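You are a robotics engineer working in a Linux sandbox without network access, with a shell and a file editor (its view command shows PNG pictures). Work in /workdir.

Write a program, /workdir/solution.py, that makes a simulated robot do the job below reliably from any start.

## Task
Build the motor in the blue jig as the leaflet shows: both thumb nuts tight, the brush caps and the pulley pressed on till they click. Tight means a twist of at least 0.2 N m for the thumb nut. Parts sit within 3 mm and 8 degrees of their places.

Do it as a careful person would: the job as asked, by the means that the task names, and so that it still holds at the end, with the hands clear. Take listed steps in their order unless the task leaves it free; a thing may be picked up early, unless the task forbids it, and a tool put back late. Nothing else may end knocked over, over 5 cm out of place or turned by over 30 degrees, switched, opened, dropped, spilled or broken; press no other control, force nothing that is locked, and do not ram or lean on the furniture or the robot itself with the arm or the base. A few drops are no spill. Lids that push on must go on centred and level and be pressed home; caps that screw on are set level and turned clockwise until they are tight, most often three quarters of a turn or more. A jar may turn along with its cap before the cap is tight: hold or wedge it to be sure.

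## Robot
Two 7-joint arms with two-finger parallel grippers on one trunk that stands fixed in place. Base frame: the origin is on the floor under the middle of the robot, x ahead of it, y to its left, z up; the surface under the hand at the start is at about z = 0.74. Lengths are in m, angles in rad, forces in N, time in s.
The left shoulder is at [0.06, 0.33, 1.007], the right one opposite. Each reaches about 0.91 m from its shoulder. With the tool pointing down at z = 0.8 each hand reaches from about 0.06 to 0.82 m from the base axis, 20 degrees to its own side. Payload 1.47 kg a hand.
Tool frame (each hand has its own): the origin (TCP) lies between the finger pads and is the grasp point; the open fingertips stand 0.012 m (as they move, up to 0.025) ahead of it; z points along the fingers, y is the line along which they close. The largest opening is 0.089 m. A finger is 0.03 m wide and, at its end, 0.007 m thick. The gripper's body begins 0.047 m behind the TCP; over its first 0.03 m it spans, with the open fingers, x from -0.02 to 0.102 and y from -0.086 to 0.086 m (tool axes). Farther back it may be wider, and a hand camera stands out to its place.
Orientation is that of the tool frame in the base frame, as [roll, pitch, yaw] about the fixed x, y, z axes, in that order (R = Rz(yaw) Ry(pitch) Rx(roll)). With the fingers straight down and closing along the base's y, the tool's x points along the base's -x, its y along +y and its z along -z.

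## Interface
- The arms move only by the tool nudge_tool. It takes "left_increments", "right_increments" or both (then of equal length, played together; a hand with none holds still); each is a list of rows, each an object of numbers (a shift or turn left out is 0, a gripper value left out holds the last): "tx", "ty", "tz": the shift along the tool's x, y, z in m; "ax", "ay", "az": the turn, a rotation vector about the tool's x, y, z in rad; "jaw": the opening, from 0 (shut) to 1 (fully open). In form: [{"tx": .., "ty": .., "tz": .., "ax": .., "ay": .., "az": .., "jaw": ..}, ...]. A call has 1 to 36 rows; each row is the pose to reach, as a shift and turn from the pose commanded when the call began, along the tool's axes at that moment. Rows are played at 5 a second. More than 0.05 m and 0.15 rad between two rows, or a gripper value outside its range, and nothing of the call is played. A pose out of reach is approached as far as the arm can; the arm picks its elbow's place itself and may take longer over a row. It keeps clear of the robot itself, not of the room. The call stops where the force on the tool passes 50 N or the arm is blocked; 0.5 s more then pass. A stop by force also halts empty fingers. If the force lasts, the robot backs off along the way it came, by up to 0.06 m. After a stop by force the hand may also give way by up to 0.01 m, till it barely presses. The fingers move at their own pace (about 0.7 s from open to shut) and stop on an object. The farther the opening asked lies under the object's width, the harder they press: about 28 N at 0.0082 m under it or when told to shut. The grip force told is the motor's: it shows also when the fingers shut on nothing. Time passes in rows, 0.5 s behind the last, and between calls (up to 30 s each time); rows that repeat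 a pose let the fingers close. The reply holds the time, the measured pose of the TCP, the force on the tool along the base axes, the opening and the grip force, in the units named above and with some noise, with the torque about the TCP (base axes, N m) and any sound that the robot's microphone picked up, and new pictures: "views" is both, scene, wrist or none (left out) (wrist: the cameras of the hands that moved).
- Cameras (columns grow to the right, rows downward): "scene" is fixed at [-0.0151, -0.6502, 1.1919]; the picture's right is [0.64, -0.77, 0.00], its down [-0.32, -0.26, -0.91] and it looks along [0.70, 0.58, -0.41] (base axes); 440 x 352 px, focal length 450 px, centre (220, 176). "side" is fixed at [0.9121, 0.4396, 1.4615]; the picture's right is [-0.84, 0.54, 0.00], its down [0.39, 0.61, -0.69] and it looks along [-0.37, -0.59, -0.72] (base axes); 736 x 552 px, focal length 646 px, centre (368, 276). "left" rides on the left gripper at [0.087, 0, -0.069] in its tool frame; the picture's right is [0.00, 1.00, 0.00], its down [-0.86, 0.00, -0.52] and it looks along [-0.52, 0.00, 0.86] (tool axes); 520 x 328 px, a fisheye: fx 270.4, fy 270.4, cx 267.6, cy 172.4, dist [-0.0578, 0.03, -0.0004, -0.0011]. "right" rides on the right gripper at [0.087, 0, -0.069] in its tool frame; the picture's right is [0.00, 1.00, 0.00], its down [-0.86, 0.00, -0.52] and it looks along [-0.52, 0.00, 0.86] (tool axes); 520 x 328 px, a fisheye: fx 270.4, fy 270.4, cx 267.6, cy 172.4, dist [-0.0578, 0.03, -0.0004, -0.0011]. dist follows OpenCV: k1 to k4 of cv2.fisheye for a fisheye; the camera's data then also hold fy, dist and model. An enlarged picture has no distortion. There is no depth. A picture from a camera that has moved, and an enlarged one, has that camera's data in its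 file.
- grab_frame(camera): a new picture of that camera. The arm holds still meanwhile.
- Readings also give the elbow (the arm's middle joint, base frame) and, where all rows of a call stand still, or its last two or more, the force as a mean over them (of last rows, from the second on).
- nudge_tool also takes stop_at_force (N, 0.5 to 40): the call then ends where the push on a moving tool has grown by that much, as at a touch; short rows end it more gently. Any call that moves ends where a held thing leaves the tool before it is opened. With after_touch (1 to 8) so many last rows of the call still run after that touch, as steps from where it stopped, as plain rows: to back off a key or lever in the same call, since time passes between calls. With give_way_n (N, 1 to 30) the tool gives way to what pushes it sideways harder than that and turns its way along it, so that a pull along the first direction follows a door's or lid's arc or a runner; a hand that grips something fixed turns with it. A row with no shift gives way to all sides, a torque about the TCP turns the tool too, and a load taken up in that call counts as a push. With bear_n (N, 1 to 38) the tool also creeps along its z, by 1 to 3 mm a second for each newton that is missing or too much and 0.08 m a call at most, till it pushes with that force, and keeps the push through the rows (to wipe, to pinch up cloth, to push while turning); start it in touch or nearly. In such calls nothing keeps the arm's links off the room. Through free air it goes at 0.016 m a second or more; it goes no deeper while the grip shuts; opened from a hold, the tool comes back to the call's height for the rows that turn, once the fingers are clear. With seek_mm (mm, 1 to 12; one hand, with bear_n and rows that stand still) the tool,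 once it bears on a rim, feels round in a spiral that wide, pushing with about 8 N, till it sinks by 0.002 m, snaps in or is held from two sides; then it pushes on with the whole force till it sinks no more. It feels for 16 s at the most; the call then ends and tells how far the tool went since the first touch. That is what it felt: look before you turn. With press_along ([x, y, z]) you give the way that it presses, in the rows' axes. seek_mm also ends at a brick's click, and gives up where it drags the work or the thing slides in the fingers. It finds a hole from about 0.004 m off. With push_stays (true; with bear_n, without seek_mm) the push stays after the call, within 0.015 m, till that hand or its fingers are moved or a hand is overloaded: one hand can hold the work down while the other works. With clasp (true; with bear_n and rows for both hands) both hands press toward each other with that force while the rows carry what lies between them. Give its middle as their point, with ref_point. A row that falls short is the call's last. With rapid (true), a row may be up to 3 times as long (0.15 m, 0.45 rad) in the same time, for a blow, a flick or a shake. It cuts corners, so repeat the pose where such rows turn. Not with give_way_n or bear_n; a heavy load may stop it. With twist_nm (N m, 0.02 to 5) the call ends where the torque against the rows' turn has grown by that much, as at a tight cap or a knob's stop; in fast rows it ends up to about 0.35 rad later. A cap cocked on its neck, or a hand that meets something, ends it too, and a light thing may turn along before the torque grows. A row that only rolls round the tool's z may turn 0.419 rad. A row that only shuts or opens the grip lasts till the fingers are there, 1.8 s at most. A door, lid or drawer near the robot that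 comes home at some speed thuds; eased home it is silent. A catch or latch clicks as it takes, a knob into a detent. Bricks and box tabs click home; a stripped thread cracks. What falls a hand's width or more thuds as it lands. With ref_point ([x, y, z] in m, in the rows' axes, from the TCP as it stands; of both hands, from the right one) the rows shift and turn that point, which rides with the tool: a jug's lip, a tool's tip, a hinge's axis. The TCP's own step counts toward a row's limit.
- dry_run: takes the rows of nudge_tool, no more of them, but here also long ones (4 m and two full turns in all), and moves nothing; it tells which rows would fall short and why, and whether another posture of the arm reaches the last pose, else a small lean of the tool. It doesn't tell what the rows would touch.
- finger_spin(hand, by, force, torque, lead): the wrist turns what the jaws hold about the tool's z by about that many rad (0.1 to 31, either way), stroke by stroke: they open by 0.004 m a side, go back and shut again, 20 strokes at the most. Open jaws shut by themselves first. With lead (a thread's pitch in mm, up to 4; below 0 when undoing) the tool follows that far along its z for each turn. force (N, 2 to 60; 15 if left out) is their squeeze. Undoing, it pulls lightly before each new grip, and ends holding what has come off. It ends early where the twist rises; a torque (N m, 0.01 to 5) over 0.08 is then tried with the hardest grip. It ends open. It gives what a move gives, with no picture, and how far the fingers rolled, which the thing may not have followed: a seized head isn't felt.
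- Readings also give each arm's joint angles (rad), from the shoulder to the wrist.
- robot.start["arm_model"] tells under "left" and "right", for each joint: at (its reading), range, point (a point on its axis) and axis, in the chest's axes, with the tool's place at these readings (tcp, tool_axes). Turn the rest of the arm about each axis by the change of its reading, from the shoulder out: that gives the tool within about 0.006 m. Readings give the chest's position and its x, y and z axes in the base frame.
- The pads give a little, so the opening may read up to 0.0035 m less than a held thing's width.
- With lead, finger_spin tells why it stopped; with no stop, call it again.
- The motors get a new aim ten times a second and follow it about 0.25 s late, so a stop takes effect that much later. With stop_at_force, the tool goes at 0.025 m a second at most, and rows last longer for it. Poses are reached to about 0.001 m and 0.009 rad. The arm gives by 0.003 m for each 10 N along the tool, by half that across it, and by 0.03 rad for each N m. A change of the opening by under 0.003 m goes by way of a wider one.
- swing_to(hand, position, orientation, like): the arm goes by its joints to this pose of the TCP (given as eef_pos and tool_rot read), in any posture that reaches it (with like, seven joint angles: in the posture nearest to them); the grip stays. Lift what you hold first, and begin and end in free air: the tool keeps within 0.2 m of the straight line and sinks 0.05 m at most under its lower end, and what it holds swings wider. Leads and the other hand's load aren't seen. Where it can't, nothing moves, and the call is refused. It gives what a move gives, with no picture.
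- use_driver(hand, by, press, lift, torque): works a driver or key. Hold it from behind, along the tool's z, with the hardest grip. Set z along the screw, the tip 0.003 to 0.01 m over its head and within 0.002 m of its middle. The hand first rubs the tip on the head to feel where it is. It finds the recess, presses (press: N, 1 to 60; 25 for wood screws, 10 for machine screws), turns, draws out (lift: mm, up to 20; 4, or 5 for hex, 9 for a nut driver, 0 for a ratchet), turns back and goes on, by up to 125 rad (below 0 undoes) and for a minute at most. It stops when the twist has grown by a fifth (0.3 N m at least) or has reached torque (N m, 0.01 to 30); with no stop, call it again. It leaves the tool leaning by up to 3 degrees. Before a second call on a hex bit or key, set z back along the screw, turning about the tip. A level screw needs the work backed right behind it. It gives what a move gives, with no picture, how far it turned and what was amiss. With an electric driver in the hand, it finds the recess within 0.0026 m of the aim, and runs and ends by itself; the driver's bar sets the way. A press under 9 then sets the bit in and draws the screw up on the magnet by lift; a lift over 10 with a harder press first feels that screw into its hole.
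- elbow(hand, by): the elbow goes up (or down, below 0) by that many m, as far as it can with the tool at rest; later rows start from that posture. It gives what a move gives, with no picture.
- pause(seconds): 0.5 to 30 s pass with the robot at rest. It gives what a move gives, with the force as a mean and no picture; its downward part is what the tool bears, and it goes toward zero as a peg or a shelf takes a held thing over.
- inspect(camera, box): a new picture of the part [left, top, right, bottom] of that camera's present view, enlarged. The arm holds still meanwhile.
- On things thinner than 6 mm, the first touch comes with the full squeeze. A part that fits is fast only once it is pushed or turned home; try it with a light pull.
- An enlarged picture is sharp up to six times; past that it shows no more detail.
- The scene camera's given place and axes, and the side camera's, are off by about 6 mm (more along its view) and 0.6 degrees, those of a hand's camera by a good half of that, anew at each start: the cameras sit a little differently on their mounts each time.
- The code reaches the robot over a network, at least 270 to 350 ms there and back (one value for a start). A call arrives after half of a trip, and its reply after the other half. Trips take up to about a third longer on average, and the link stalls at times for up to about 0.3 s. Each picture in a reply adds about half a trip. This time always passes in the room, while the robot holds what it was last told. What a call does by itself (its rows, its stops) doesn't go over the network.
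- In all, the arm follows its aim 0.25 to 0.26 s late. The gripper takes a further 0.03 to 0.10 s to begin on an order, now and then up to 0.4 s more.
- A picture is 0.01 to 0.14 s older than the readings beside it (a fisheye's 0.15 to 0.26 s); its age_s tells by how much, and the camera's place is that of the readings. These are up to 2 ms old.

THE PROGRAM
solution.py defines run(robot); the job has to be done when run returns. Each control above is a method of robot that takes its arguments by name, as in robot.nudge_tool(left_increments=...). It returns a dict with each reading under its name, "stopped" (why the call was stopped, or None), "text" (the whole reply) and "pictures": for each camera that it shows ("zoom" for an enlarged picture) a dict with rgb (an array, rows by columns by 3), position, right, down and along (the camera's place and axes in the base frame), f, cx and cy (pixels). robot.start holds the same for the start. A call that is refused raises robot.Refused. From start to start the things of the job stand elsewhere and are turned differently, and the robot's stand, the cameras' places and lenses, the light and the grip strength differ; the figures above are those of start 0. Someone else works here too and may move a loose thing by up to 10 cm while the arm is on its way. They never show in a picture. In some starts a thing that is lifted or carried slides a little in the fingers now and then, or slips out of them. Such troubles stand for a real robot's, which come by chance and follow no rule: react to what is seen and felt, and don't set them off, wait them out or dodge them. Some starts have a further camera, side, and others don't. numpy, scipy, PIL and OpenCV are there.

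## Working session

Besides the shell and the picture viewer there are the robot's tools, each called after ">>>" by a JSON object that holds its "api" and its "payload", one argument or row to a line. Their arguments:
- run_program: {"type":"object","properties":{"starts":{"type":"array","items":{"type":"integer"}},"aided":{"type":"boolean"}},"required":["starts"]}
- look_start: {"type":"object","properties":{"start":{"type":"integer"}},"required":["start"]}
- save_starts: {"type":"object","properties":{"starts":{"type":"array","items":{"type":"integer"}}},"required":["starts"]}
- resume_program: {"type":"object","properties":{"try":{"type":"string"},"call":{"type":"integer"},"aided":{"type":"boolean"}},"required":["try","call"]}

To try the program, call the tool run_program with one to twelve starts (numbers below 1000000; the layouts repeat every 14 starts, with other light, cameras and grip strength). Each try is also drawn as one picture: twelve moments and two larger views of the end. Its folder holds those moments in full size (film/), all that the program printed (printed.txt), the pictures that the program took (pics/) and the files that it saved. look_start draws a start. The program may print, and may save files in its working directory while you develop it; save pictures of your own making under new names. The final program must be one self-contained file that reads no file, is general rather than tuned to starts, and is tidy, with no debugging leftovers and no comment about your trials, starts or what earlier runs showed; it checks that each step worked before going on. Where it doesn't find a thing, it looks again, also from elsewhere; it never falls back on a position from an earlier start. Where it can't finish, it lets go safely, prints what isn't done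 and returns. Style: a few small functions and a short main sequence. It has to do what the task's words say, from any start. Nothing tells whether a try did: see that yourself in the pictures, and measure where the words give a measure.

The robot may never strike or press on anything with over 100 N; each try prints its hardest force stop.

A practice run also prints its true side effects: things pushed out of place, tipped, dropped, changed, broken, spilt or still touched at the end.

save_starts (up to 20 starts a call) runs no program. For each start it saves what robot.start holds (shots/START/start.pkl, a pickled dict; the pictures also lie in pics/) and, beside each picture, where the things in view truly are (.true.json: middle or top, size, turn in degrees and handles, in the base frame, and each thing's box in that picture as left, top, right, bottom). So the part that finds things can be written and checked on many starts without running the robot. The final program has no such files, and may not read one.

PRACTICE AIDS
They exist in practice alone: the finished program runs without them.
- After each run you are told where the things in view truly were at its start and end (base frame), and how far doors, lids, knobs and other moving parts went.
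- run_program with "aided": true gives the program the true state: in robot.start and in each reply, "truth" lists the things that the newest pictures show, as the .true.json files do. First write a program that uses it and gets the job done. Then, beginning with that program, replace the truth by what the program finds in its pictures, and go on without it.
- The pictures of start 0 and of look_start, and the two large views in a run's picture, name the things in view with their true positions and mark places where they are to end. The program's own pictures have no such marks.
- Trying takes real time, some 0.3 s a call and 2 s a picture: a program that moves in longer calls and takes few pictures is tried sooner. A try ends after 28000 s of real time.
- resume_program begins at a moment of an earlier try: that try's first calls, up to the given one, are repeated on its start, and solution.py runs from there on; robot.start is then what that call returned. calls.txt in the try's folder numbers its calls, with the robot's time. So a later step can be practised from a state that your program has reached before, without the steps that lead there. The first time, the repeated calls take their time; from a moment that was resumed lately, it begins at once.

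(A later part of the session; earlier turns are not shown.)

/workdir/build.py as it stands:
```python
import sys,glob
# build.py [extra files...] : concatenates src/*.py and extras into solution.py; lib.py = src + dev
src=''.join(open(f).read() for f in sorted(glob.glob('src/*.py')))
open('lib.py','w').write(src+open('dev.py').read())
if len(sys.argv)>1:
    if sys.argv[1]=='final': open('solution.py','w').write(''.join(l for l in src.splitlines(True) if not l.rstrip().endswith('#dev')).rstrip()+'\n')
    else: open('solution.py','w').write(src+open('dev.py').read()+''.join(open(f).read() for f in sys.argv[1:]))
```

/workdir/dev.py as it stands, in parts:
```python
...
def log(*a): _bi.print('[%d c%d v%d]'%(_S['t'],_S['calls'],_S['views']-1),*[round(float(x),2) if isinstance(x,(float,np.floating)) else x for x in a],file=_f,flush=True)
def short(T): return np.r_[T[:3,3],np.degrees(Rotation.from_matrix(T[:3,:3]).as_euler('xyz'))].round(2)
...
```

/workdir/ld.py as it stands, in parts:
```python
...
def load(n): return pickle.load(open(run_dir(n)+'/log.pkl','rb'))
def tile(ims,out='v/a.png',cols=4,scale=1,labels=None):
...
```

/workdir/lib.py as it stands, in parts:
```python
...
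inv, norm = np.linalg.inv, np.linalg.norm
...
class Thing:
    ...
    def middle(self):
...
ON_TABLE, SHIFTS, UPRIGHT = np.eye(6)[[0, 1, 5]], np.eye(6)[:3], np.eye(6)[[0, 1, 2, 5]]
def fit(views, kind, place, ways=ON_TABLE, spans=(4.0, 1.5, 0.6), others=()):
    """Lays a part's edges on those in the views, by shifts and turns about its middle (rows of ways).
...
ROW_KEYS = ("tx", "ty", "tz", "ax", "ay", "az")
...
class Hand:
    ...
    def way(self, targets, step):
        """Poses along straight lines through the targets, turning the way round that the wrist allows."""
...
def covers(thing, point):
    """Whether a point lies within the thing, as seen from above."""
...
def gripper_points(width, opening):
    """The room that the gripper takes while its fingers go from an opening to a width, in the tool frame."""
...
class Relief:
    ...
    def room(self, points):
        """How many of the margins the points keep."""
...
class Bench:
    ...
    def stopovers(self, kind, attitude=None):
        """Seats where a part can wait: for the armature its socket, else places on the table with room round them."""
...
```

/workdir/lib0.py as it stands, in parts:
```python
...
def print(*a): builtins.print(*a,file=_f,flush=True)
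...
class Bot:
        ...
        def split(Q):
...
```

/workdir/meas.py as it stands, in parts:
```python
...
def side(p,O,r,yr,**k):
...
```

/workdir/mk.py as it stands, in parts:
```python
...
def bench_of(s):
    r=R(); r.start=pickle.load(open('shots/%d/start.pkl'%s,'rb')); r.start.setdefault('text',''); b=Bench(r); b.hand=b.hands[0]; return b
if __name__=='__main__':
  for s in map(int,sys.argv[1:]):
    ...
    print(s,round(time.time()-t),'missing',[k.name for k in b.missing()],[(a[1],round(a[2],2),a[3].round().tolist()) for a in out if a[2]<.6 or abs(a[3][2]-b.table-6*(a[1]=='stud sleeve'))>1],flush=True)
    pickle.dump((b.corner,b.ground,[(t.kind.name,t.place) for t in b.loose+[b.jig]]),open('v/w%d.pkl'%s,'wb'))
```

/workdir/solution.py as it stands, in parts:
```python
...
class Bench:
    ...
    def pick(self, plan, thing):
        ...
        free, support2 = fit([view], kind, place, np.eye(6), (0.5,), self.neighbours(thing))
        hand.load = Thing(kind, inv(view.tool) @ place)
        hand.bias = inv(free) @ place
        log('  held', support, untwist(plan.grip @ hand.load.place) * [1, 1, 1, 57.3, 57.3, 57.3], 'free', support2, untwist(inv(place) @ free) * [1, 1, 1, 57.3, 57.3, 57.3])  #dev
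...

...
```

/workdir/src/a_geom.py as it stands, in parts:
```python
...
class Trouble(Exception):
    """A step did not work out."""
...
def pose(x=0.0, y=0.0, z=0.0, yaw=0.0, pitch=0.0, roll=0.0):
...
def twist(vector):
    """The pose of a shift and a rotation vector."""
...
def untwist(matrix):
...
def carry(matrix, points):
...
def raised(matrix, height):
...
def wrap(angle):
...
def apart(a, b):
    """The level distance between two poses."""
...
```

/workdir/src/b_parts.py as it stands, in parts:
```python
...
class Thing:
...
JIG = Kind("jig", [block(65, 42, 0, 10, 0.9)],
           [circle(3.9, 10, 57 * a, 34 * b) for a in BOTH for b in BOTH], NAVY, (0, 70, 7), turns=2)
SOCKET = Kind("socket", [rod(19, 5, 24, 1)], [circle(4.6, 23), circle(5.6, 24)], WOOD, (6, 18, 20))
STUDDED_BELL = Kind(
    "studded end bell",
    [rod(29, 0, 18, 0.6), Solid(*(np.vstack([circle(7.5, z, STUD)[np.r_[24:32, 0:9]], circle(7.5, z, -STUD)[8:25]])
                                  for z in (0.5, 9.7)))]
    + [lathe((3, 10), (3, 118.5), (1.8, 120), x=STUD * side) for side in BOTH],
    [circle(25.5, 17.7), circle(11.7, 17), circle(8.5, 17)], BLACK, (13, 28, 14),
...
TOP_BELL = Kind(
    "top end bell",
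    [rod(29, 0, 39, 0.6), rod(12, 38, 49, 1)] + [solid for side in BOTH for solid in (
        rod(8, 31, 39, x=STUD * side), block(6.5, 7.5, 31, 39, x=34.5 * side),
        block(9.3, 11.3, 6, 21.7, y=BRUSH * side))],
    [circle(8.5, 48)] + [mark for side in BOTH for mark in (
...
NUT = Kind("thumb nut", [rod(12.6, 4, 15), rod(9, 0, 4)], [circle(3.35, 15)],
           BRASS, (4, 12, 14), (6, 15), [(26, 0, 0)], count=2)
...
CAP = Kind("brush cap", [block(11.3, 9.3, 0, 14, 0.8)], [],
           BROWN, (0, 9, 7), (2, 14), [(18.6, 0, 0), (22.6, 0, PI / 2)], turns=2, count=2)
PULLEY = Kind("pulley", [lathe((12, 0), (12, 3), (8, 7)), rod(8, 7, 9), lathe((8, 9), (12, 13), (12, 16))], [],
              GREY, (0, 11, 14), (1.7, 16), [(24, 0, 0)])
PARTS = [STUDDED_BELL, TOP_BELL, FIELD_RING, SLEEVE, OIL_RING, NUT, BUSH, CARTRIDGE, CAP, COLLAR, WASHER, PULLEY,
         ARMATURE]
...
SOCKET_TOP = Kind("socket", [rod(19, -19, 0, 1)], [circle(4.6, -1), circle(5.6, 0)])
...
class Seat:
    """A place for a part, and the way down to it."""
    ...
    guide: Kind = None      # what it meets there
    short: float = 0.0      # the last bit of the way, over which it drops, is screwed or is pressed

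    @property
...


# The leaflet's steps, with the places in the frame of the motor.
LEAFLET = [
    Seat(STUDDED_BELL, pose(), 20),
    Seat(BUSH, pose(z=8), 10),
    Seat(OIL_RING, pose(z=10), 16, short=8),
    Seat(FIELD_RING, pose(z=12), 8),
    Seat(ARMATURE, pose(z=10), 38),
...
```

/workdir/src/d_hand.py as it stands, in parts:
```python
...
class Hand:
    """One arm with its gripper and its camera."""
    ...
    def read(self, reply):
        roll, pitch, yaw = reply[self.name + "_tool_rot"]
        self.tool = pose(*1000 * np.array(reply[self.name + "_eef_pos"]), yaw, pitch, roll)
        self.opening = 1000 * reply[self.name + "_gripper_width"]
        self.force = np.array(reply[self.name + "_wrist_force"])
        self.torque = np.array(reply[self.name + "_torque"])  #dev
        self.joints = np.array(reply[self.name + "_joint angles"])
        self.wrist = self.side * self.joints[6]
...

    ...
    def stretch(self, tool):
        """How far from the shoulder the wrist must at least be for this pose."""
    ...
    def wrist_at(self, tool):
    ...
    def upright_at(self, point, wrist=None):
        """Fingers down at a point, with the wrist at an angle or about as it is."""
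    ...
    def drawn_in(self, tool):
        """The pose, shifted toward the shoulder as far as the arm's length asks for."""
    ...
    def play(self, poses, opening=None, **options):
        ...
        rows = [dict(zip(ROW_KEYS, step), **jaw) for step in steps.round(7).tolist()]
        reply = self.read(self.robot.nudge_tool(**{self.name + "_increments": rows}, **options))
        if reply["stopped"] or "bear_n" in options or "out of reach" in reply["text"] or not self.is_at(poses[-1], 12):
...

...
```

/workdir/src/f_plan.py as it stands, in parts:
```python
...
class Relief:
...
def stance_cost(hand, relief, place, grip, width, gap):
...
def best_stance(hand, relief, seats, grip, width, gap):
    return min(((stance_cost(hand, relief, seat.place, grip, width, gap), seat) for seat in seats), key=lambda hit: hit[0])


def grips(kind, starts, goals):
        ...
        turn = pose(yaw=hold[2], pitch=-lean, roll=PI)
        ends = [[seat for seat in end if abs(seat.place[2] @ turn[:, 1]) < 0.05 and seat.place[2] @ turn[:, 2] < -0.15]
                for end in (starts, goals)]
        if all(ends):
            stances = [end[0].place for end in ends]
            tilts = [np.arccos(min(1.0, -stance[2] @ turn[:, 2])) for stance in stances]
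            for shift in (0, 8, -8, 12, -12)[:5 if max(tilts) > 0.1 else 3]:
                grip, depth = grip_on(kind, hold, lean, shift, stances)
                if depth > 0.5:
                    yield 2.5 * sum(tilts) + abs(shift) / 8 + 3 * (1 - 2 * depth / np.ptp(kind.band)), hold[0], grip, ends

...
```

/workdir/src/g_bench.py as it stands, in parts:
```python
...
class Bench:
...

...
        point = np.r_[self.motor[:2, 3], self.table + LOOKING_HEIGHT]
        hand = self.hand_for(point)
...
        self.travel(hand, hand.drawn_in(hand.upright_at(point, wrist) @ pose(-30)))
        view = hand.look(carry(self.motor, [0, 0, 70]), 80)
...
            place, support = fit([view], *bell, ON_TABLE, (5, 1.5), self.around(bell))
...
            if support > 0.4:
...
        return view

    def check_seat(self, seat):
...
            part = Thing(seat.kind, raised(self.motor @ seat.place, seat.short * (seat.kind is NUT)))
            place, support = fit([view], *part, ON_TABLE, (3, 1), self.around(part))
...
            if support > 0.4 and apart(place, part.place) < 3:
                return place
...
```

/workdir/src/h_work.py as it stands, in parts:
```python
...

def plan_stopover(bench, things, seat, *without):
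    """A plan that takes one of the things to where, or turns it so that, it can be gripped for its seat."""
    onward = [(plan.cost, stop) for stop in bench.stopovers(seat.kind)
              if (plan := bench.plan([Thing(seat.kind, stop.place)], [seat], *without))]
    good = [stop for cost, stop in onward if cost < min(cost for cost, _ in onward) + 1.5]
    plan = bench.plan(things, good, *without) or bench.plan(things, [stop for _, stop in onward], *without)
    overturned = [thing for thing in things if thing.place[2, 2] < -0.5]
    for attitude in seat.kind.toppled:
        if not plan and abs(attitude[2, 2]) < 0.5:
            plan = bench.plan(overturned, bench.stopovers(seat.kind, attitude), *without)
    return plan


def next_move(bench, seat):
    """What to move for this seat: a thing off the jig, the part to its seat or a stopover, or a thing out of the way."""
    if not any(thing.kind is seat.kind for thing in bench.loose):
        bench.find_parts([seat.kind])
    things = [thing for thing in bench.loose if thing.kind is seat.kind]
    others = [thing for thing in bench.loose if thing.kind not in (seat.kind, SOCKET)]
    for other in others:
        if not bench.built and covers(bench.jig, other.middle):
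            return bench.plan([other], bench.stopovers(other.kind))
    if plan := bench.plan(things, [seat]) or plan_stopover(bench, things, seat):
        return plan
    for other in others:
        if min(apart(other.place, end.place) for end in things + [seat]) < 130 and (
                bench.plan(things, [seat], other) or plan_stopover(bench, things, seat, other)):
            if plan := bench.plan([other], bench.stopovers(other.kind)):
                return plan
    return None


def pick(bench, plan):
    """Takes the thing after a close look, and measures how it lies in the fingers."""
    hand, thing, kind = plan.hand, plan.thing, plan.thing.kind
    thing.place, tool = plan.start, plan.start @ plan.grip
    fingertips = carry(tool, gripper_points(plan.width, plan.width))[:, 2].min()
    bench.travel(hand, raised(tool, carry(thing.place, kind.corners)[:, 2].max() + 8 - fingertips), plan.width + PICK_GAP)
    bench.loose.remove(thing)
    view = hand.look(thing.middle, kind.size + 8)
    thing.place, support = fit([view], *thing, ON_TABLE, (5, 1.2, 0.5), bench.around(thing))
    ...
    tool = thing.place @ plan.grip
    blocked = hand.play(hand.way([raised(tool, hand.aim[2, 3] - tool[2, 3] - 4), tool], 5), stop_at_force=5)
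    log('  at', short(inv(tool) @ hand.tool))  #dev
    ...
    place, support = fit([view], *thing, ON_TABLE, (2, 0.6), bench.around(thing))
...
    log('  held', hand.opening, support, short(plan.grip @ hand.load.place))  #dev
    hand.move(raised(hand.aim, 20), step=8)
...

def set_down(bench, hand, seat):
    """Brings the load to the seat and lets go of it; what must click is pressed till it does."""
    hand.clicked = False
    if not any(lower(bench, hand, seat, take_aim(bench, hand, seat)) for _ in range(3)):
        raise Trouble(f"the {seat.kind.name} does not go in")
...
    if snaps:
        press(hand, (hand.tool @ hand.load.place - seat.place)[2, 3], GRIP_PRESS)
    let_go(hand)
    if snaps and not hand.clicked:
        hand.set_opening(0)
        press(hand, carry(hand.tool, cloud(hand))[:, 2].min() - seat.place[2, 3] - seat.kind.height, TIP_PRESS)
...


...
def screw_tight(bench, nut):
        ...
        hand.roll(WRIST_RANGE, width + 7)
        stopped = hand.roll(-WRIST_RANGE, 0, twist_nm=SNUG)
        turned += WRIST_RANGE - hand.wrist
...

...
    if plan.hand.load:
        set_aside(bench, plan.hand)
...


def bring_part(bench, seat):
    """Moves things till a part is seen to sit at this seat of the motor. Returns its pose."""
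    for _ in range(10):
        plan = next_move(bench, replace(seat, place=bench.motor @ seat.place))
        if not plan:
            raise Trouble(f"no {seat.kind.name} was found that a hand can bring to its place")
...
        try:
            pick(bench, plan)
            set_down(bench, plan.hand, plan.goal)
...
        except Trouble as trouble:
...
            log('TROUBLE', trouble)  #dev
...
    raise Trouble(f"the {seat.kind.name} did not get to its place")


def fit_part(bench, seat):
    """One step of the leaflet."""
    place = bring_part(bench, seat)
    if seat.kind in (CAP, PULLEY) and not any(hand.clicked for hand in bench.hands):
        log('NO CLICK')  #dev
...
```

```bash
cd /workdir && python3 - <<'E'
p='src/b_parts.py'; s=open(p).read()
s=s.replace('''is screwed or is pressed

''','''is screwed or is pressed

    @property
    def in_motor(self):
        return self.entry > 0 and self.guide is not SOCKET_TOP

''',1)
open(p,'w').write(s)
p='src/g_bench.py'; s=open(p).read()
a=s.index('    def check_seat')
s=s[:a]+'''    def view_motor(self, seats, turn=0.0):
        """Looks at the motor from above, and follows its place by the upper one of the end bells in these seats."""
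        point = np.r_[self.motor[:2, 3], self.table + LOOKING_HEIGHT]
        hand = self.hand_for(point)
        wrist = np.clip(hand.wrist - np.copysign(turn, hand.wrist), -2.8, 2.8)
        self.travel(hand, hand.drawn_in(hand.upright_at(point, wrist) @ pose(-30)))
        view = hand.look(carry(self.motor, [0, 0, 70]), 80)
        for seat in [seat for seat in seats if seat.kind in (STUDDED_BELL, TOP_BELL)][-1:]:
            bell = Thing(seat.kind, self.motor @ seat.place)
            place, support = fit([view], *bell, ON_TABLE, (5, 1.5), self.around(bell))
            log('  motor', support, short(inv(self.jig.place) @ place)[[0, 1, 5]])  #dev
            if support > 0.4:
                self.motor = place @ inv(seat.place)
        return view

    def check_seat(self, seat):
        """Makes sure that the seat's part is at its place, if need be from a second side. Returns its pose."""
        for turn in (0.0, 2.0):
            view = self.view_motor(self.built + [seat], turn)
            part = Thing(seat.kind, raised(self.motor @ seat.place, seat.short * (seat.kind is NUT)))
            place, support = fit([view], *part, ON_TABLE, (3, 1), self.around(part))
            log('  sits', support, short(inv(part.place) @ place)[[0, 1, 5]], 'z', *(lambda hit: (hit[1], hit[0][2, 3] - place[2, 3]))(fit([view], part.kind, place, SHIFTS, (6, 2, 1), self.around(part))))  #dev
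            if support > 0.4 and apart(place, part.place) < 3:
                return place
        raise Trouble(f"the {seat.kind.name} is not seen at its place")


'''
open(p,'w').write(s)
p='src/h_work.py'; s=open(p).read()
a=s.index('def bring_part'); b=s.index('def fit_part')
s=s[:a]+'''def recover(bench, plan):
    """After a move has failed: empties the hand, and looks where things are now."""
    near = plan.hand.tool[:2, 3]
    if plan.hand.load:
        set_aside(bench, plan.hand)
    bench.find_parts([plan.thing.kind], near)
    if bench.built:
        bench.view_motor(bench.built)


def bring_part(bench, seat):
    """Moves things till a part is seen to sit at this seat of the motor. Returns its pose."""
    for _ in range(10):
        plan = next_move(bench, replace(seat, place=bench.motor @ seat.place))
        if not plan:
            raise Trouble(f"no {seat.kind.name} was found that a hand can bring to its place")
        log('STEP', plan.thing.kind.name, plan.hand.name, plan.cost, 'grip', short(plan.grip)[[0, 2, 4, 5]], 'from', short(plan.start).round(), 'to', short(plan.goal.place).round(), 'real', round(_tm.time() - _T0))  #dev
        try:
            pick(bench, plan)
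            set_down(bench, plan.hand, plan.goal)
            if plan.goal.in_motor:
                return bench.check_seat(seat)
        except Trouble as trouble:
            print(f"Looking again, as {trouble}.")
            log('TROUBLE', trouble)  #dev
            recover(bench, plan)
            if seat.kind in bench.missing():
                return bench.check_seat(seat)
    raise Trouble(f"the {seat.kind.name} did not get to its place")


'''+s[b:]
s=s.replace('''    set_down(bench, hand, seat)
    bench.loose.append(Thing(kind, seat.place))
''','''    set_down(bench, hand, seat)
''')
s=s.replace('''    snaps = seat.kind in (CAP, PULLEY) and seat.short
''','''    snaps = seat.kind in (CAP, PULLEY) and seat.in_motor
''')
s=s.replace('''seat.kind.height, TIP_PRESS)
''','''seat.kind.height, TIP_PRESS)
    if not seat.in_motor:
        bench.loose.append(Thing(seat.kind, seat.place))
''')
s=s.replace("    hand.load = Thing(kind, inv(view.tool) @ place)\n","    hand.load, hand.origin = Thing(kind, inv(view.tool) @ place), Seat(kind, place)\n")
open(p,'w').write(s)
E
cat > mock.py <<'E'
# offline: the whole sequence on a kinematic stand-in, with true vision
from mk import *
K={k.name:k for k in PARTS+[SOCKET,JIG]}
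class Mock:
    class Refused(Exception): pass
    def __init__(s,b):
        s.b=b; s.T={h.name:h.tool.copy() for h in b.hands}; s.w={h.name:h.wrist_at(h.tool) for h in b.hands}; s.o={h.name:88.7 for h in b.hands}; s.t=0; s.n=0; s.width=0; s.spun=0; s.warn=[]; s.fail=None
    def reply(s,stopped=None,text=''):
        r=dict(stopped=stopped,text=text)
        for h in s.b.hands:
            n=h.name; r[n+'_eef_pos']=s.T[n][:3,3]/1e3; r[n+'_tool_rot']=Rotation.from_matrix(s.T[n][:3,:3]).as_euler('xyz'); r[n+'_gripper_width']=s.o[n]/1e3
            r[n+'_wrist_force']=r[n+'_torque']=[0,0,0]; r[n+'_joint angles']=[0,0,0,0,0,0,h.side*s.w[n]]
        return r
    def nudge_tool(s,**k):
        h=[h for h in s.b.hands if h.name+'_increments' in k][0]; n=h.name; rows=k[n+'_increments']; assert 0<len(rows)<=36,len(rows)
        T0=P=s.T[n]; s.n+=1; s.t+=.85; rel=s.b.relief(*s.skip)
        for r in rows:
            T=T0@twist(np.array([r[q] for q in ROW_KEYS])*[1e3,1e3,1e3,1,1,1]); d=untwist(inv(P)@T)
            assert norm(d[:3])<=50 and (norm(d[3:])<=.15 or norm(d[:5])<1e-6 and abs(d[5])<=.419),d
            s.w[n]+=wrap(h.wrist_at(T)-s.w[n]); s.t+=max(.2,norm(d[:3])/25*('stop_at_force' in k)); P=T
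            if abs(s.w[n])>3.15: s.warn.append('wrist%.1f'%s.w[n])
            if h.stretch(T)>648: s.warn.append('stretch')
            if 'jaw' in r: s.o[n]=r['jaw']*88.7 or s.width
            if not rel.room(carry(T,gripper_points(round(s.o[n]),round(s.o[n])))) and 'stop_at_force' not in k and len(rows)>2 and abs(d[2])+abs(d[0])>4: s.warn.append('hit:'+s.step)
        s.T[n]=T
        if 'twist_nm' in k:
            s.spun+=1
            if s.spun%7==0: return s.reply('twist')
        return s.reply(text='heard: snap')
class V:
    def __init__(s,t): s.tool=t
def look(h,point=None,radius=0): h.robot.t+=.6; h.robot.pics+=1; return V(h.tool)
def world(s):
    b=bench_of(s); b.corner,b.ground,t=pickle.load(open('v/w%d.pkl'%s,'rb')); t=[Thing(K[n],p) for n,p in t]
    b.jig=t[-1]; b.loose=t[:-1]; b.table=b.jig.place[2,3]; b.motor=raised(b.jig.place,10); return b
if __name__=='__main__':
  lib.fit=lambda views,kind,place,*a,**k:(place,.9); Hand.look=look; lib._S['curve']=0
  pk=lib.pick
  for s in map(int,sys.argv[1:]):
    b=world(s); m=Mock(b); m.pics=0; m.skip=[]; out=[]; t0=time.time()
    for h in b.hands: h.robot=m
    lib.log=lambda *a: out.append(str(a[1]) if a[0]=='TROUBLE' else 'detour') if a[0] in('TROUBLE','  detour') else None
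    def pick(b,p):
        m.width=p.width; m.skip=[p.thing]; m.step=p.thing.kind.name; l=-short(p.grip)[4]
        if p.cost>5 or not p.goal.in_motor: out.append('%s%s %s %.1f l%.0f'%(p.thing.kind.name[-7:],'' if p.goal.in_motor else ' STOP',p.hand.name[0],p.cost,l))
        pk(b,p)
    lib.pick=pick; m.step=''; b.park(b.hands[1])
    try:
        for seat in LEAFLET: lib.fit_part(b,seat)
        clear_hands(b)
    except Trouble as e: out.append('FAIL '+str(e))
    print(s,'cpu',round(time.time()-t0),'t',round(m.t),'calls',m.n,'pics',m.pics,'; '.join(out),set(m.warn),flush=True)
E
export OMP_NUM_THREADS=1; python3 build.py && (python3 mock.py 0 1 2 3 4 5 6 > o1 2>&1 & python3 mock.py 7 8 9 10 11 12 13 > o2 2>&1; wait; cat o1 o2)
```

```text
0 cpu 51 t 61 calls 20 pics 8 FAIL no oil ring was found that a hand can bring to its place set()
1 cpu 33 t 100 calls 30 pics 12 rmature STOP l 2.5 l-0; FAIL no oil ring was found that a hand can bring to its place set()
2 cpu 38 t 60 calls 20 pics 8 FAIL no oil ring was found that a hand can bring to its place set()
3 cpu 46 t 58 calls 19 pics 8 FAIL no oil ring was found that a hand can bring to its place set()
4 cpu 56 t 61 calls 20 pics 8 FAIL no oil ring was found that a hand can bring to its place set()
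5 cpu 46 t 86 calls 27 pics 12 rmature STOP l 2.3 l-0; FAIL no oil ring was found that a hand can bring to its place set()
6 cpu 34 t 61 calls 20 pics 8 FAIL no oil ring was found that a hand can bring to its place set()
7 cpu 21 t 62 calls 20 pics 8 FAIL no oil ring was found that a hand can bring to its place set()
8 cpu 30 t 61 calls 20 pics 8 FAIL no oil ring was found that a hand can bring to its place set()
9 cpu 35 t 66 calls 20 pics 8 FAIL no oil ring was found that a hand can bring to its place set()
10 cpu 23 t 61 calls 20 pics 8 FAIL no oil ring was found that a hand can bring to its place set()
11 cpu 32 t 59 calls 20 pics 8 FAIL no oil ring was found that a hand can bring to its place set()
12 cpu 29 t 59 calls 19 pics 8 FAIL no oil ring was found that a hand can bring to its place set()
13 cpu 51 t 69 calls 21 pics 8 FAIL no oil ring was found that a hand can bring to its place set()
```

```bash
cd /workdir && python3 - <<'E'
p='src/b_parts.py'; s=open(p).read()
s=s.replace('''        return self.entry > 0 and self.guide is not SOCKET_TOP
''','''        return self.entry > 0 and self.guide is not SOCKET_TOP

    @property
    def snaps(self):
        return self.in_motor and self.kind in (CAP, PULLEY)

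    @cached_property
    def release(self):
        """Where the part is when the fingers let go."""
        return raised(self.place, self.short) if self.short and not self.snaps else self.place
''',1)
open(p,'w').write(s)
p='src/f_plan.py'; s=open(p).read()
s=s.replace('''    return min(((stance_cost(hand, relief, seat.place, grip, width, gap), seat) for seat in seats), key=lambda hit: hit[0])
''','''    costs = [stance_cost(hand, relief, seat.release, grip, width, gap) for seat in seats]
    return min(costs), seats[np.argmin(costs)]
''')
open(p,'w').write(s)
p='src/h_work.py'; s=open(p).read()
s=s.replace('''    snaps = seat.kind in (CAP, PULLEY) and seat.in_motor
    if snaps:''','''    if seat.snaps:''').replace("    if snaps and not","    if seat.snaps and not")
s=s.replace("if seat.kind in (CAP, PULLEY) and not any","if seat.snaps and not any")
open(p,'w').write(s)
E
export OMP_NUM_THREADS=1; python3 build.py && (python3 mock.py 0 1 2 3 4 5 6 > o1 2>&1 & python3 mock.py 7 8 9 10 11 12 13 > o2 2>&1; wait; cat o1 o2)
```

```text
0 cpu 30 t 773 calls 240 pics 96 rmature l 8.0 l40;  sleeve l 5.3 l10; il ring l 7.1 l10; rtridge r 8.5 l30; rtridge STOP r 5.5 l30 set()
1 cpu 26 t 753 calls 240 pics 97 rmature STOP l 2.5 l-0; il ring r 6.0 l10; ze bush r 6.0 l20; ush cap r 6.2 l-0; ush cap r 6.6 l-0 set()
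2 cpu 25 t 723 calls 232 pics 93 rmature r 5.7 l20;  sleeve l 5.4 l10;  sleeve l 6.9 l20; il ring l 6.9 l10; ush cap r 6.4 l-0; ush cap r 9.6 l20 set()
3 cpu 28 t 604 calls 186 pics 73 il ring l 5.0 l-0;  collar l 12.4 l50; il ring l 7.4 l20; FAIL no brush cartridge was found that a hand can bring to its place set()
4 cpu 29 t 760 calls 241 pics 96  washer r 6.6 l10; rtridge STOP r 2.3 l-0; ush cap r 5.5 l-0; ush cap r 6.2 l-0; pulley l 6.0 l20 set()
5 cpu 26 t 720 calls 234 pics 97 rmature STOP l 2.3 l-0;  washer l 5.9 l10; umb nut r 6.5 l30; ush cap r 6.8 l-0; ush cap r 6.5 l-0 set()
6 cpu 25 t 720 calls 230 pics 93 il ring l 6.8 l20; ze bush l 6.4 l20; detour; rtridge r 5.1 l-0; ush cap r 5.8 l-0; ush cap r 8.7 l10 set()
7 cpu 6 t 112 calls 38 pics 16 FAIL no armature was found that a hand can bring to its place set()
8 cpu 27 t 725 calls 231 pics 93  sleeve r 6.6 l10;  sleeve l 7.1 l10; il ring l 7.0 l10;  washer r 5.9 l10; ush cap r 6.2 l-0; ush cap r 7.1 l-0 set()
9 cpu 24 t 735 calls 233 pics 93 il ring l 7.1 l20; ze bush r 5.2 l-0;  washer r 6.5 l10; rtridge l 8.6 l20; ush cap r 5.3 l-0; ush cap r 5.1 l-0 set()
10 cpu 26 t 725 calls 234 pics 96  collar r 7.5 l20;  sleeve r 6.2 l20;  sleeve r 6.7 l20; il ring l 9.3 l30; ze bush r 6.3 l20; rtridge STOP r 5.6 l-0; ush cap r 5.0 l-0; ush cap r 6.0 l-0 set()
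11 cpu 30 t 753 calls 238 pics 96  collar l 5.7 l-0;  sleeve r 6.3 l20;  sleeve l 5.6 l-0; il ring l 6.6 l10; rtridge STOP r 2.2 l-0; rtridge r 10.5 l70; ush cap r 5.1 l-0; ush cap r 6.6 l-0 set()
12 cpu 29 t 759 calls 240 pics 96 rmature l 5.8 l20;  sleeve l 5.4 l10;  sleeve l 5.2 l10; il ring r 8.4 l30; rtridge STOP l 8.2 l50; ush cap r 6.0 l-0; ush cap r 11.7 l50 set()
13 cpu 27 t 751 calls 235 pics 93  collar r 7.8 l-10; il ring l 6.0 l10;  washer r 9.4 l40; rtridge r 5.1 l-0; ush cap r 6.0 l-0; ush cap r 6.5 l-0 set()
```

```bash
cd /workdir && cat > t.py <<'E'
from mock import *
ims=[]
for s in map(int,sys.argv[1:]):
    b=world(s); h=b.relief().layers[0]-b.table
    im=cv2.applyColorMap(u8(np.sqrt(h/290)*255),cv2.COLORMAP_TURBO)[::-1,::-1,::-1].copy()
    for t in b.loose:
        p=(np.array(h.shape)-(t.middle[:2]-b.corner)).astype(int); cv2.putText(im,t.kind.name.split()[-1][:5],(int(p[1])-18,int(p[0])+25),0,.45,(255,255,255),1,cv2.LINE_AA)
    ims.append(im)
tile(ims,cols=2,scale=.8,labels=sys.argv[1:])
E
python3 t.py 3 7 12 13 0 10
```

```text
(no output)
```

View /workdir/v/a.png

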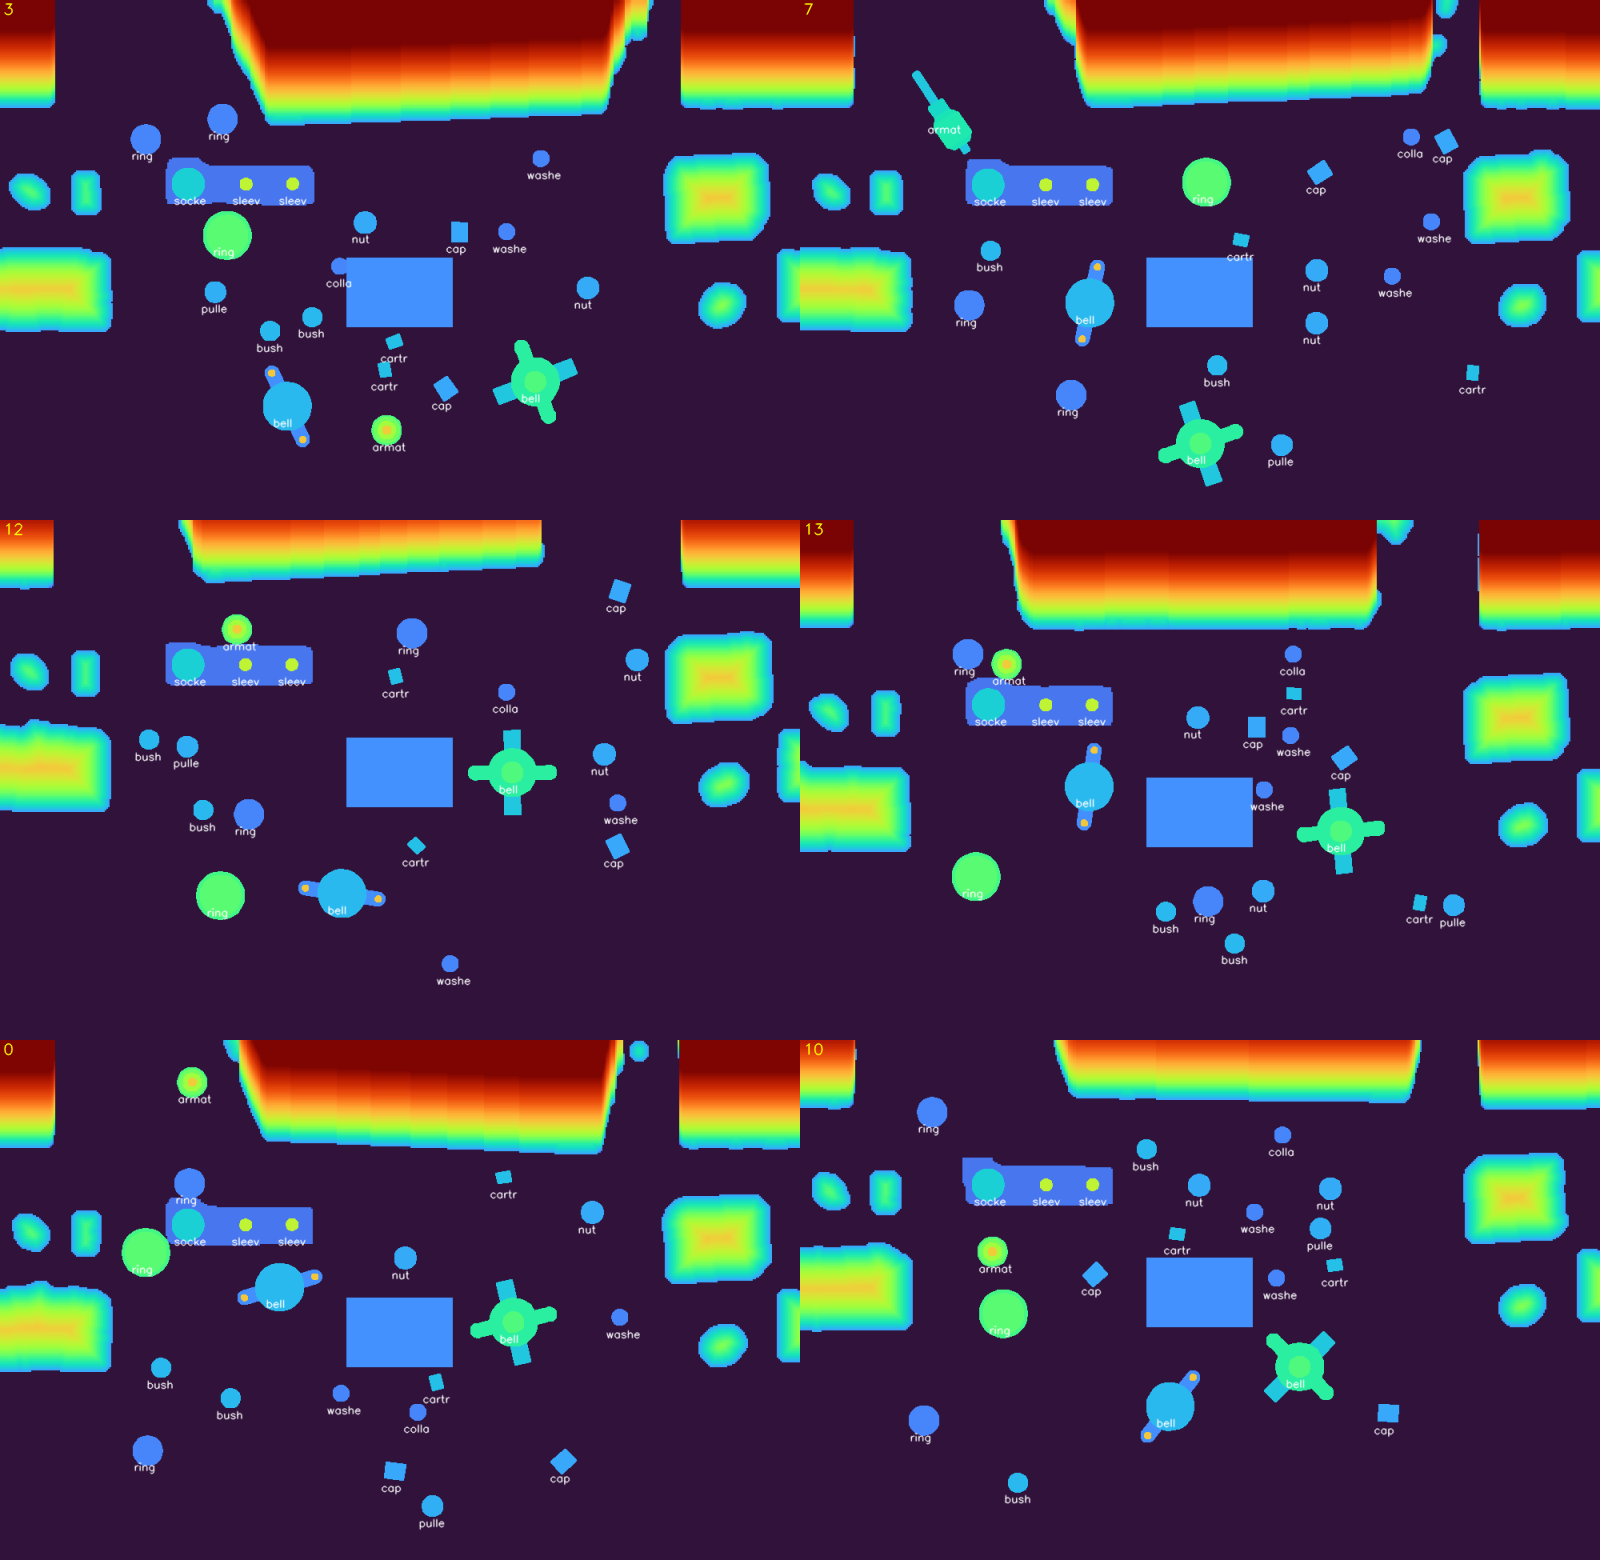

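```bash
cd /workdir && python3 - <<'E'
p='src/b_parts.py'; s=open(p).read()
s=s.replace('''    @cached_property
    def release(self):''','''    @property
    def most_lean(self):
        """How far the hand may lean here: a leaning hand holds a small part only by the corner of its pads."""
        return 0.2 if self.snaps else 0.55 if self.in_motor and self.kind.height < 30 else 1.42

    @cached_property
    def release(self):''',1)
open(p,'w').write(s)
p='src/f_plan.py'; s=open(p).read()
s=s.replace('''        ends = [[seat for seat in end if abs(seat.place[2] @ turn[:, 1]) < 0.05 and seat.place[2] @ turn[:, 2] < -0.15]
                for end in (starts, goals)]''','''        ends = [[seat for seat in end if abs((up := seat.place[2] @ turn)[1]) < 0.05 and -up[2] > np.cos(seat.most_lean)]
                for end in (starts, goals)]''')
s=s.replace("for shift in (0, 8, -8, 12, -12)[:5 if max(tilts) > 0.1 else 3]:","for shift in (0, 7, -7, 10, -10, 12, -12)[:7 if max(tilts) > 0.3 else 5]:")
open(p,'w').write(s)
p='src/h_work.py'; s=open(p).read()
a=s.index('def plan_stopover'); b=s.index('def pick')
s=s[:a]+'''def plan_stopover(bench, things, seat, *without):
    """A plan that takes one of the things to where it can be gripped for the seat: upright if it can, else lying."""
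    kind, relief, targets = seat.kind, bench.relief(*without), [seat]
    toppled = [thing for thing in things if not thing.upright]
    for attitude in [None] + [attitude for attitude in kind.toppled if toppled and abs(attitude[2, 2]) < 0.5]:
        onward = [(plan.cost, stop) for stop in bench.stopovers(kind, attitude)
                  if (plan := plan_move(bench.hands, relief, Thing(kind, stop.place), targets))]
        onward.sort(key=lambda hit: hit[0])
        for leeway in (1.5, 6):
            stops = [stop for cost, stop in onward if cost < onward[0][0] + leeway]
            if plan := bench.plan(things if attitude is None else toppled, stops, *without):
                return plan
        if attitude is None:
            targets += stops[:2]
    return None


def plan_clearing(bench):
    """A plan for a thing that stands on the jig, or so near it that the growing motor would hinder taking it."""
    order = [seat.kind for seat in LEAFLET]
    for thing in bench.loose:
        if thing.kind in order[1:] and apart(thing.place, bench.motor) < 130:
            stage, stops = order.index(thing.kind), bench.stopovers(thing.kind)
            then = [Thing(seat.kind, bench.motor @ seat.place) for seat in LEAFLET[:stage]]
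            then += [other for other in bench.things(thing) if other.kind in order[stage:] + [JIG, SOCKET]]
            late = plan_move(bench.hands, Relief(bench.corner, bench.ground, then), thing, stops)
            if covers(bench.jig, thing.middle) or not late or late.cost > 7:
                early = bench.plan([thing], stops)
                if early and (covers(bench.jig, thing.middle) or not late or early.cost < late.cost - 3):
                    return early
    return None


def next_move(bench, seat):
    """What to move for this seat: the part itself, there or to a stopover, or first a thing that is in the way."""
    if not any(thing.kind is seat.kind for thing in bench.loose):
        bench.find_parts([seat.kind])
    things = [thing for thing in bench.loose if thing.kind is seat.kind]
    if plan := (not bench.built and plan_clearing(bench)) or bench.plan(things, [seat]) or plan_stopover(bench, things, seat):
        return plan
    for other in bench.loose:
        if other.kind not in (seat.kind, SOCKET) and min(apart(other.place, end.place) for end in things + [seat]) < 130:
            if bench.plan(things, [seat], other) or plan_stopover(bench, things, seat, other):
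                if plan := bench.plan([other], bench.stopovers(other.kind)):
                    return plan
    return None


'''+s[b:]
open(p,'w').write(s)
E
export OMP_NUM_THREADS=1; python3 build.py && (python3 mock.py 0 1 2 3 4 5 6 > o1 2>&1 & python3 mock.py 7 8 9 10 11 12 13 > o2 2>&1; wait; cat o1 o2)
```

```text
0 cpu 43 t 769 calls 239 pics 96 rmature l 8.0 l40;  sleeve l 5.3 l10; il ring l 7.2 l10; rtridge r 8.5 l30; rtridge STOP r 5.5 l30 set()
1 cpu 43 t 764 calls 242 pics 97 rmature STOP l 2.5 l-0; il ring r 6.1 l10; ze bush l 6.0 l10; ush cap r 6.0 l-0; ush cap r 6.5 l-0 set()
2 cpu 44 t 749 calls 241 pics 96 rmature r 5.7 l20;  sleeve l 5.4 l10;  sleeve l 6.0 l20; il ring l 6.9 l10; ush cap r 6.2 l-0; ush cap STOP r 5.3 l20; ush cap l 5.9 l-0 set()
3 cpu 40 t 763 calls 241 pics 96 rtridge STOP r 1.6 l-0;  collar r 7.4 l-0; il ring l 7.4 l20; ush cap r 5.8 l-0; ush cap l 5.6 l-0 set()
4 cpu 42 t 784 calls 250 pics 99  washer r 6.7 l10; rtridge STOP r 2.2 l-0; ush cap r 5.4 l-0; ush cap r 6.1 l-0; pulley STOP l 5.3 l20 set()
5 cpu 38 t 726 calls 235 pics 97 rmature STOP l 2.3 l-0;  washer l 5.9 l10; umb nut r 6.5 l30; ush cap r 6.6 l-0; ush cap r 6.5 l-0 set()
6 cpu 35 t 720 calls 230 pics 93 il ring l 6.8 l20; ze bush l 6.4 l20; detour; ush cap r 5.7 l-0; ush cap r 8.7 l10 set()
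7 cpu 49 t 767 calls 246 pics 99 rmature STOP l 3.2 l70; rmature l 5.5 l80;  sleeve l 5.4 l10;  sleeve l 5.1 l10; rtridge STOP r 3.4 l-0; ush cap r 6.1 l-0; ush cap r 8.1 l10 set()
8 cpu 42 t 725 calls 231 pics 93  sleeve r 6.6 l10;  sleeve l 7.1 l10; il ring l 7.0 l10;  washer r 6.0 l10; ush cap r 6.0 l-0; ush cap r 7.0 l-0 set()
9 cpu 36 t 742 calls 234 pics 93 il ring l 7.1 l20; ze bush r 5.1 l-0;  washer r 6.6 l10; rtridge l 8.6 l20; ush cap r 5.2 l-0; ush cap r 5.1 l-0 set()
10 cpu 38 t 725 calls 234 pics 96  collar r 7.5 l20;  sleeve r 6.3 l20;  sleeve r 6.7 l20; il ring l 9.3 l30; ze bush r 6.3 l20; rtridge STOP r 4.1 l-0; ush cap r 5.9 l-0 set()
11 cpu 44 t 773 calls 246 pics 99  collar l 5.6 l-0;  sleeve r 6.3 l20;  sleeve l 5.4 l-0; il ring l 6.6 l10; rtridge STOP r 2.0 l-0; rtridge STOP r 3.7 l-10; ush cap r 6.5 l-0 set()
12 cpu 42 t 787 calls 249 pics 99 rmature l 5.9 l20;  sleeve l 5.4 l10;  sleeve l 5.2 l10; il ring r 8.4 l30; rtridge STOP l 8.2 l50; ush cap r 5.9 l-0; ush cap STOP r 6.0 l30; ush cap l 5.1 l-0 set()
13 cpu 40 t 779 calls 246 pics 96  washer STOP r 2.0 l-0;  collar r 7.8 l-10; il ring l 6.1 l10; ush cap r 5.9 l-0; ush cap r 6.4 l-0 set()
```

```bash
cd /workdir && python3 - <<'E'
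p='src/f_plan.py'; s=open(p).read()
s=s.replace('''            tilts = [np.arccos(min(1.0, -stance[2] @ turn[:, 2])) for stance in stances]
''','''            tilts = np.arccos([min(1.0, -stance[2] @ turn[:, 2]) for stance in stances])
            cost = sum(2.5 * tilts + tilts ** 4)
''').replace("yield 2.5 * sum(tilts) + abs","yield cost + abs")
open(p,'w').write(s)
p='src/g_bench.py'; s=open(p).read()
s=s.replace('''            if support > 0.4 and apart(place, part.place) < 3:
''','''            if turn and support > 0.2: return place  #dev
            if support > 0.4 and apart(place, part.place) < 3:
''')
open(p,'w').write(s)
p='mock.py'; s=open(p).read()
s=s.replace("        pk(b,p)\n","        if abs(l)>45: print('   ',p.thing.kind.name,p.hand.name,short(p.grip),'pick',short(p.start@p.grip),p.hand.wrist_at(p.start@p.grip),'put',short(p.goal.place@p.grip),p.hand.wrist_at(p.goal.place@p.grip))\n        pk(b,p)\n")
open(p,'w').write(s)
E
export OMP_NUM_THREADS=1; python3 build.py x_none.py && (python3 mock.py 7 > o1 2>&1 & python3 mock.py 12 > o2 2>&1; wait; cat o1 o2)
```

```text
    armature left [-16.67   0.    58.68  -0.   -70.   180.  ] pick [788.52 227.77 773.48 180.   -20.    33.3 ] 0.7206894842232274 put [371.73  85.33 773.48 180.   -20.   -30.  ] 0.1418530302403811
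    armature right [-13.25   0.    80.21 180.   -70.     0.  ] pick [390.37  74.57 770.06 180.    20.   -30.  ] -1.4096115436694783 put [550.86 -94.83 839.53 180.   -70.     0.02] -0.44644267317344477
7 cpu 24 t 768 calls 246 pics 99 rmature STOP l 3.3 l70; rmature r 7.9 l70;  sleeve l 5.4 l10;  sleeve l 5.1 l10; rtridge STOP r 3.4 l-0; ush cap r 6.1 l-0; ush cap r 8.1 l10 set()
    brush cartridge left [ -0.    -9.4   39.56 180.   -50.    90.  ] pick [731.58  19.44 778.93 180.   -50.   -75.34] -0.8817513553277281 put [407.86  54.07 778.93 180.   -50.   -30.  ] 0.14689064659795292
12 cpu 25 t 787 calls 249 pics 99 rmature l 5.9 l20;  sleeve l 5.4 l10;  sleeve l 5.2 l10; il ring r 8.5 l30; rtridge STOP l 9.4 l50; ush cap r 5.9 l-0; ush cap STOP r 6.2 l30; ush cap l 5.1 l-0 set()
```

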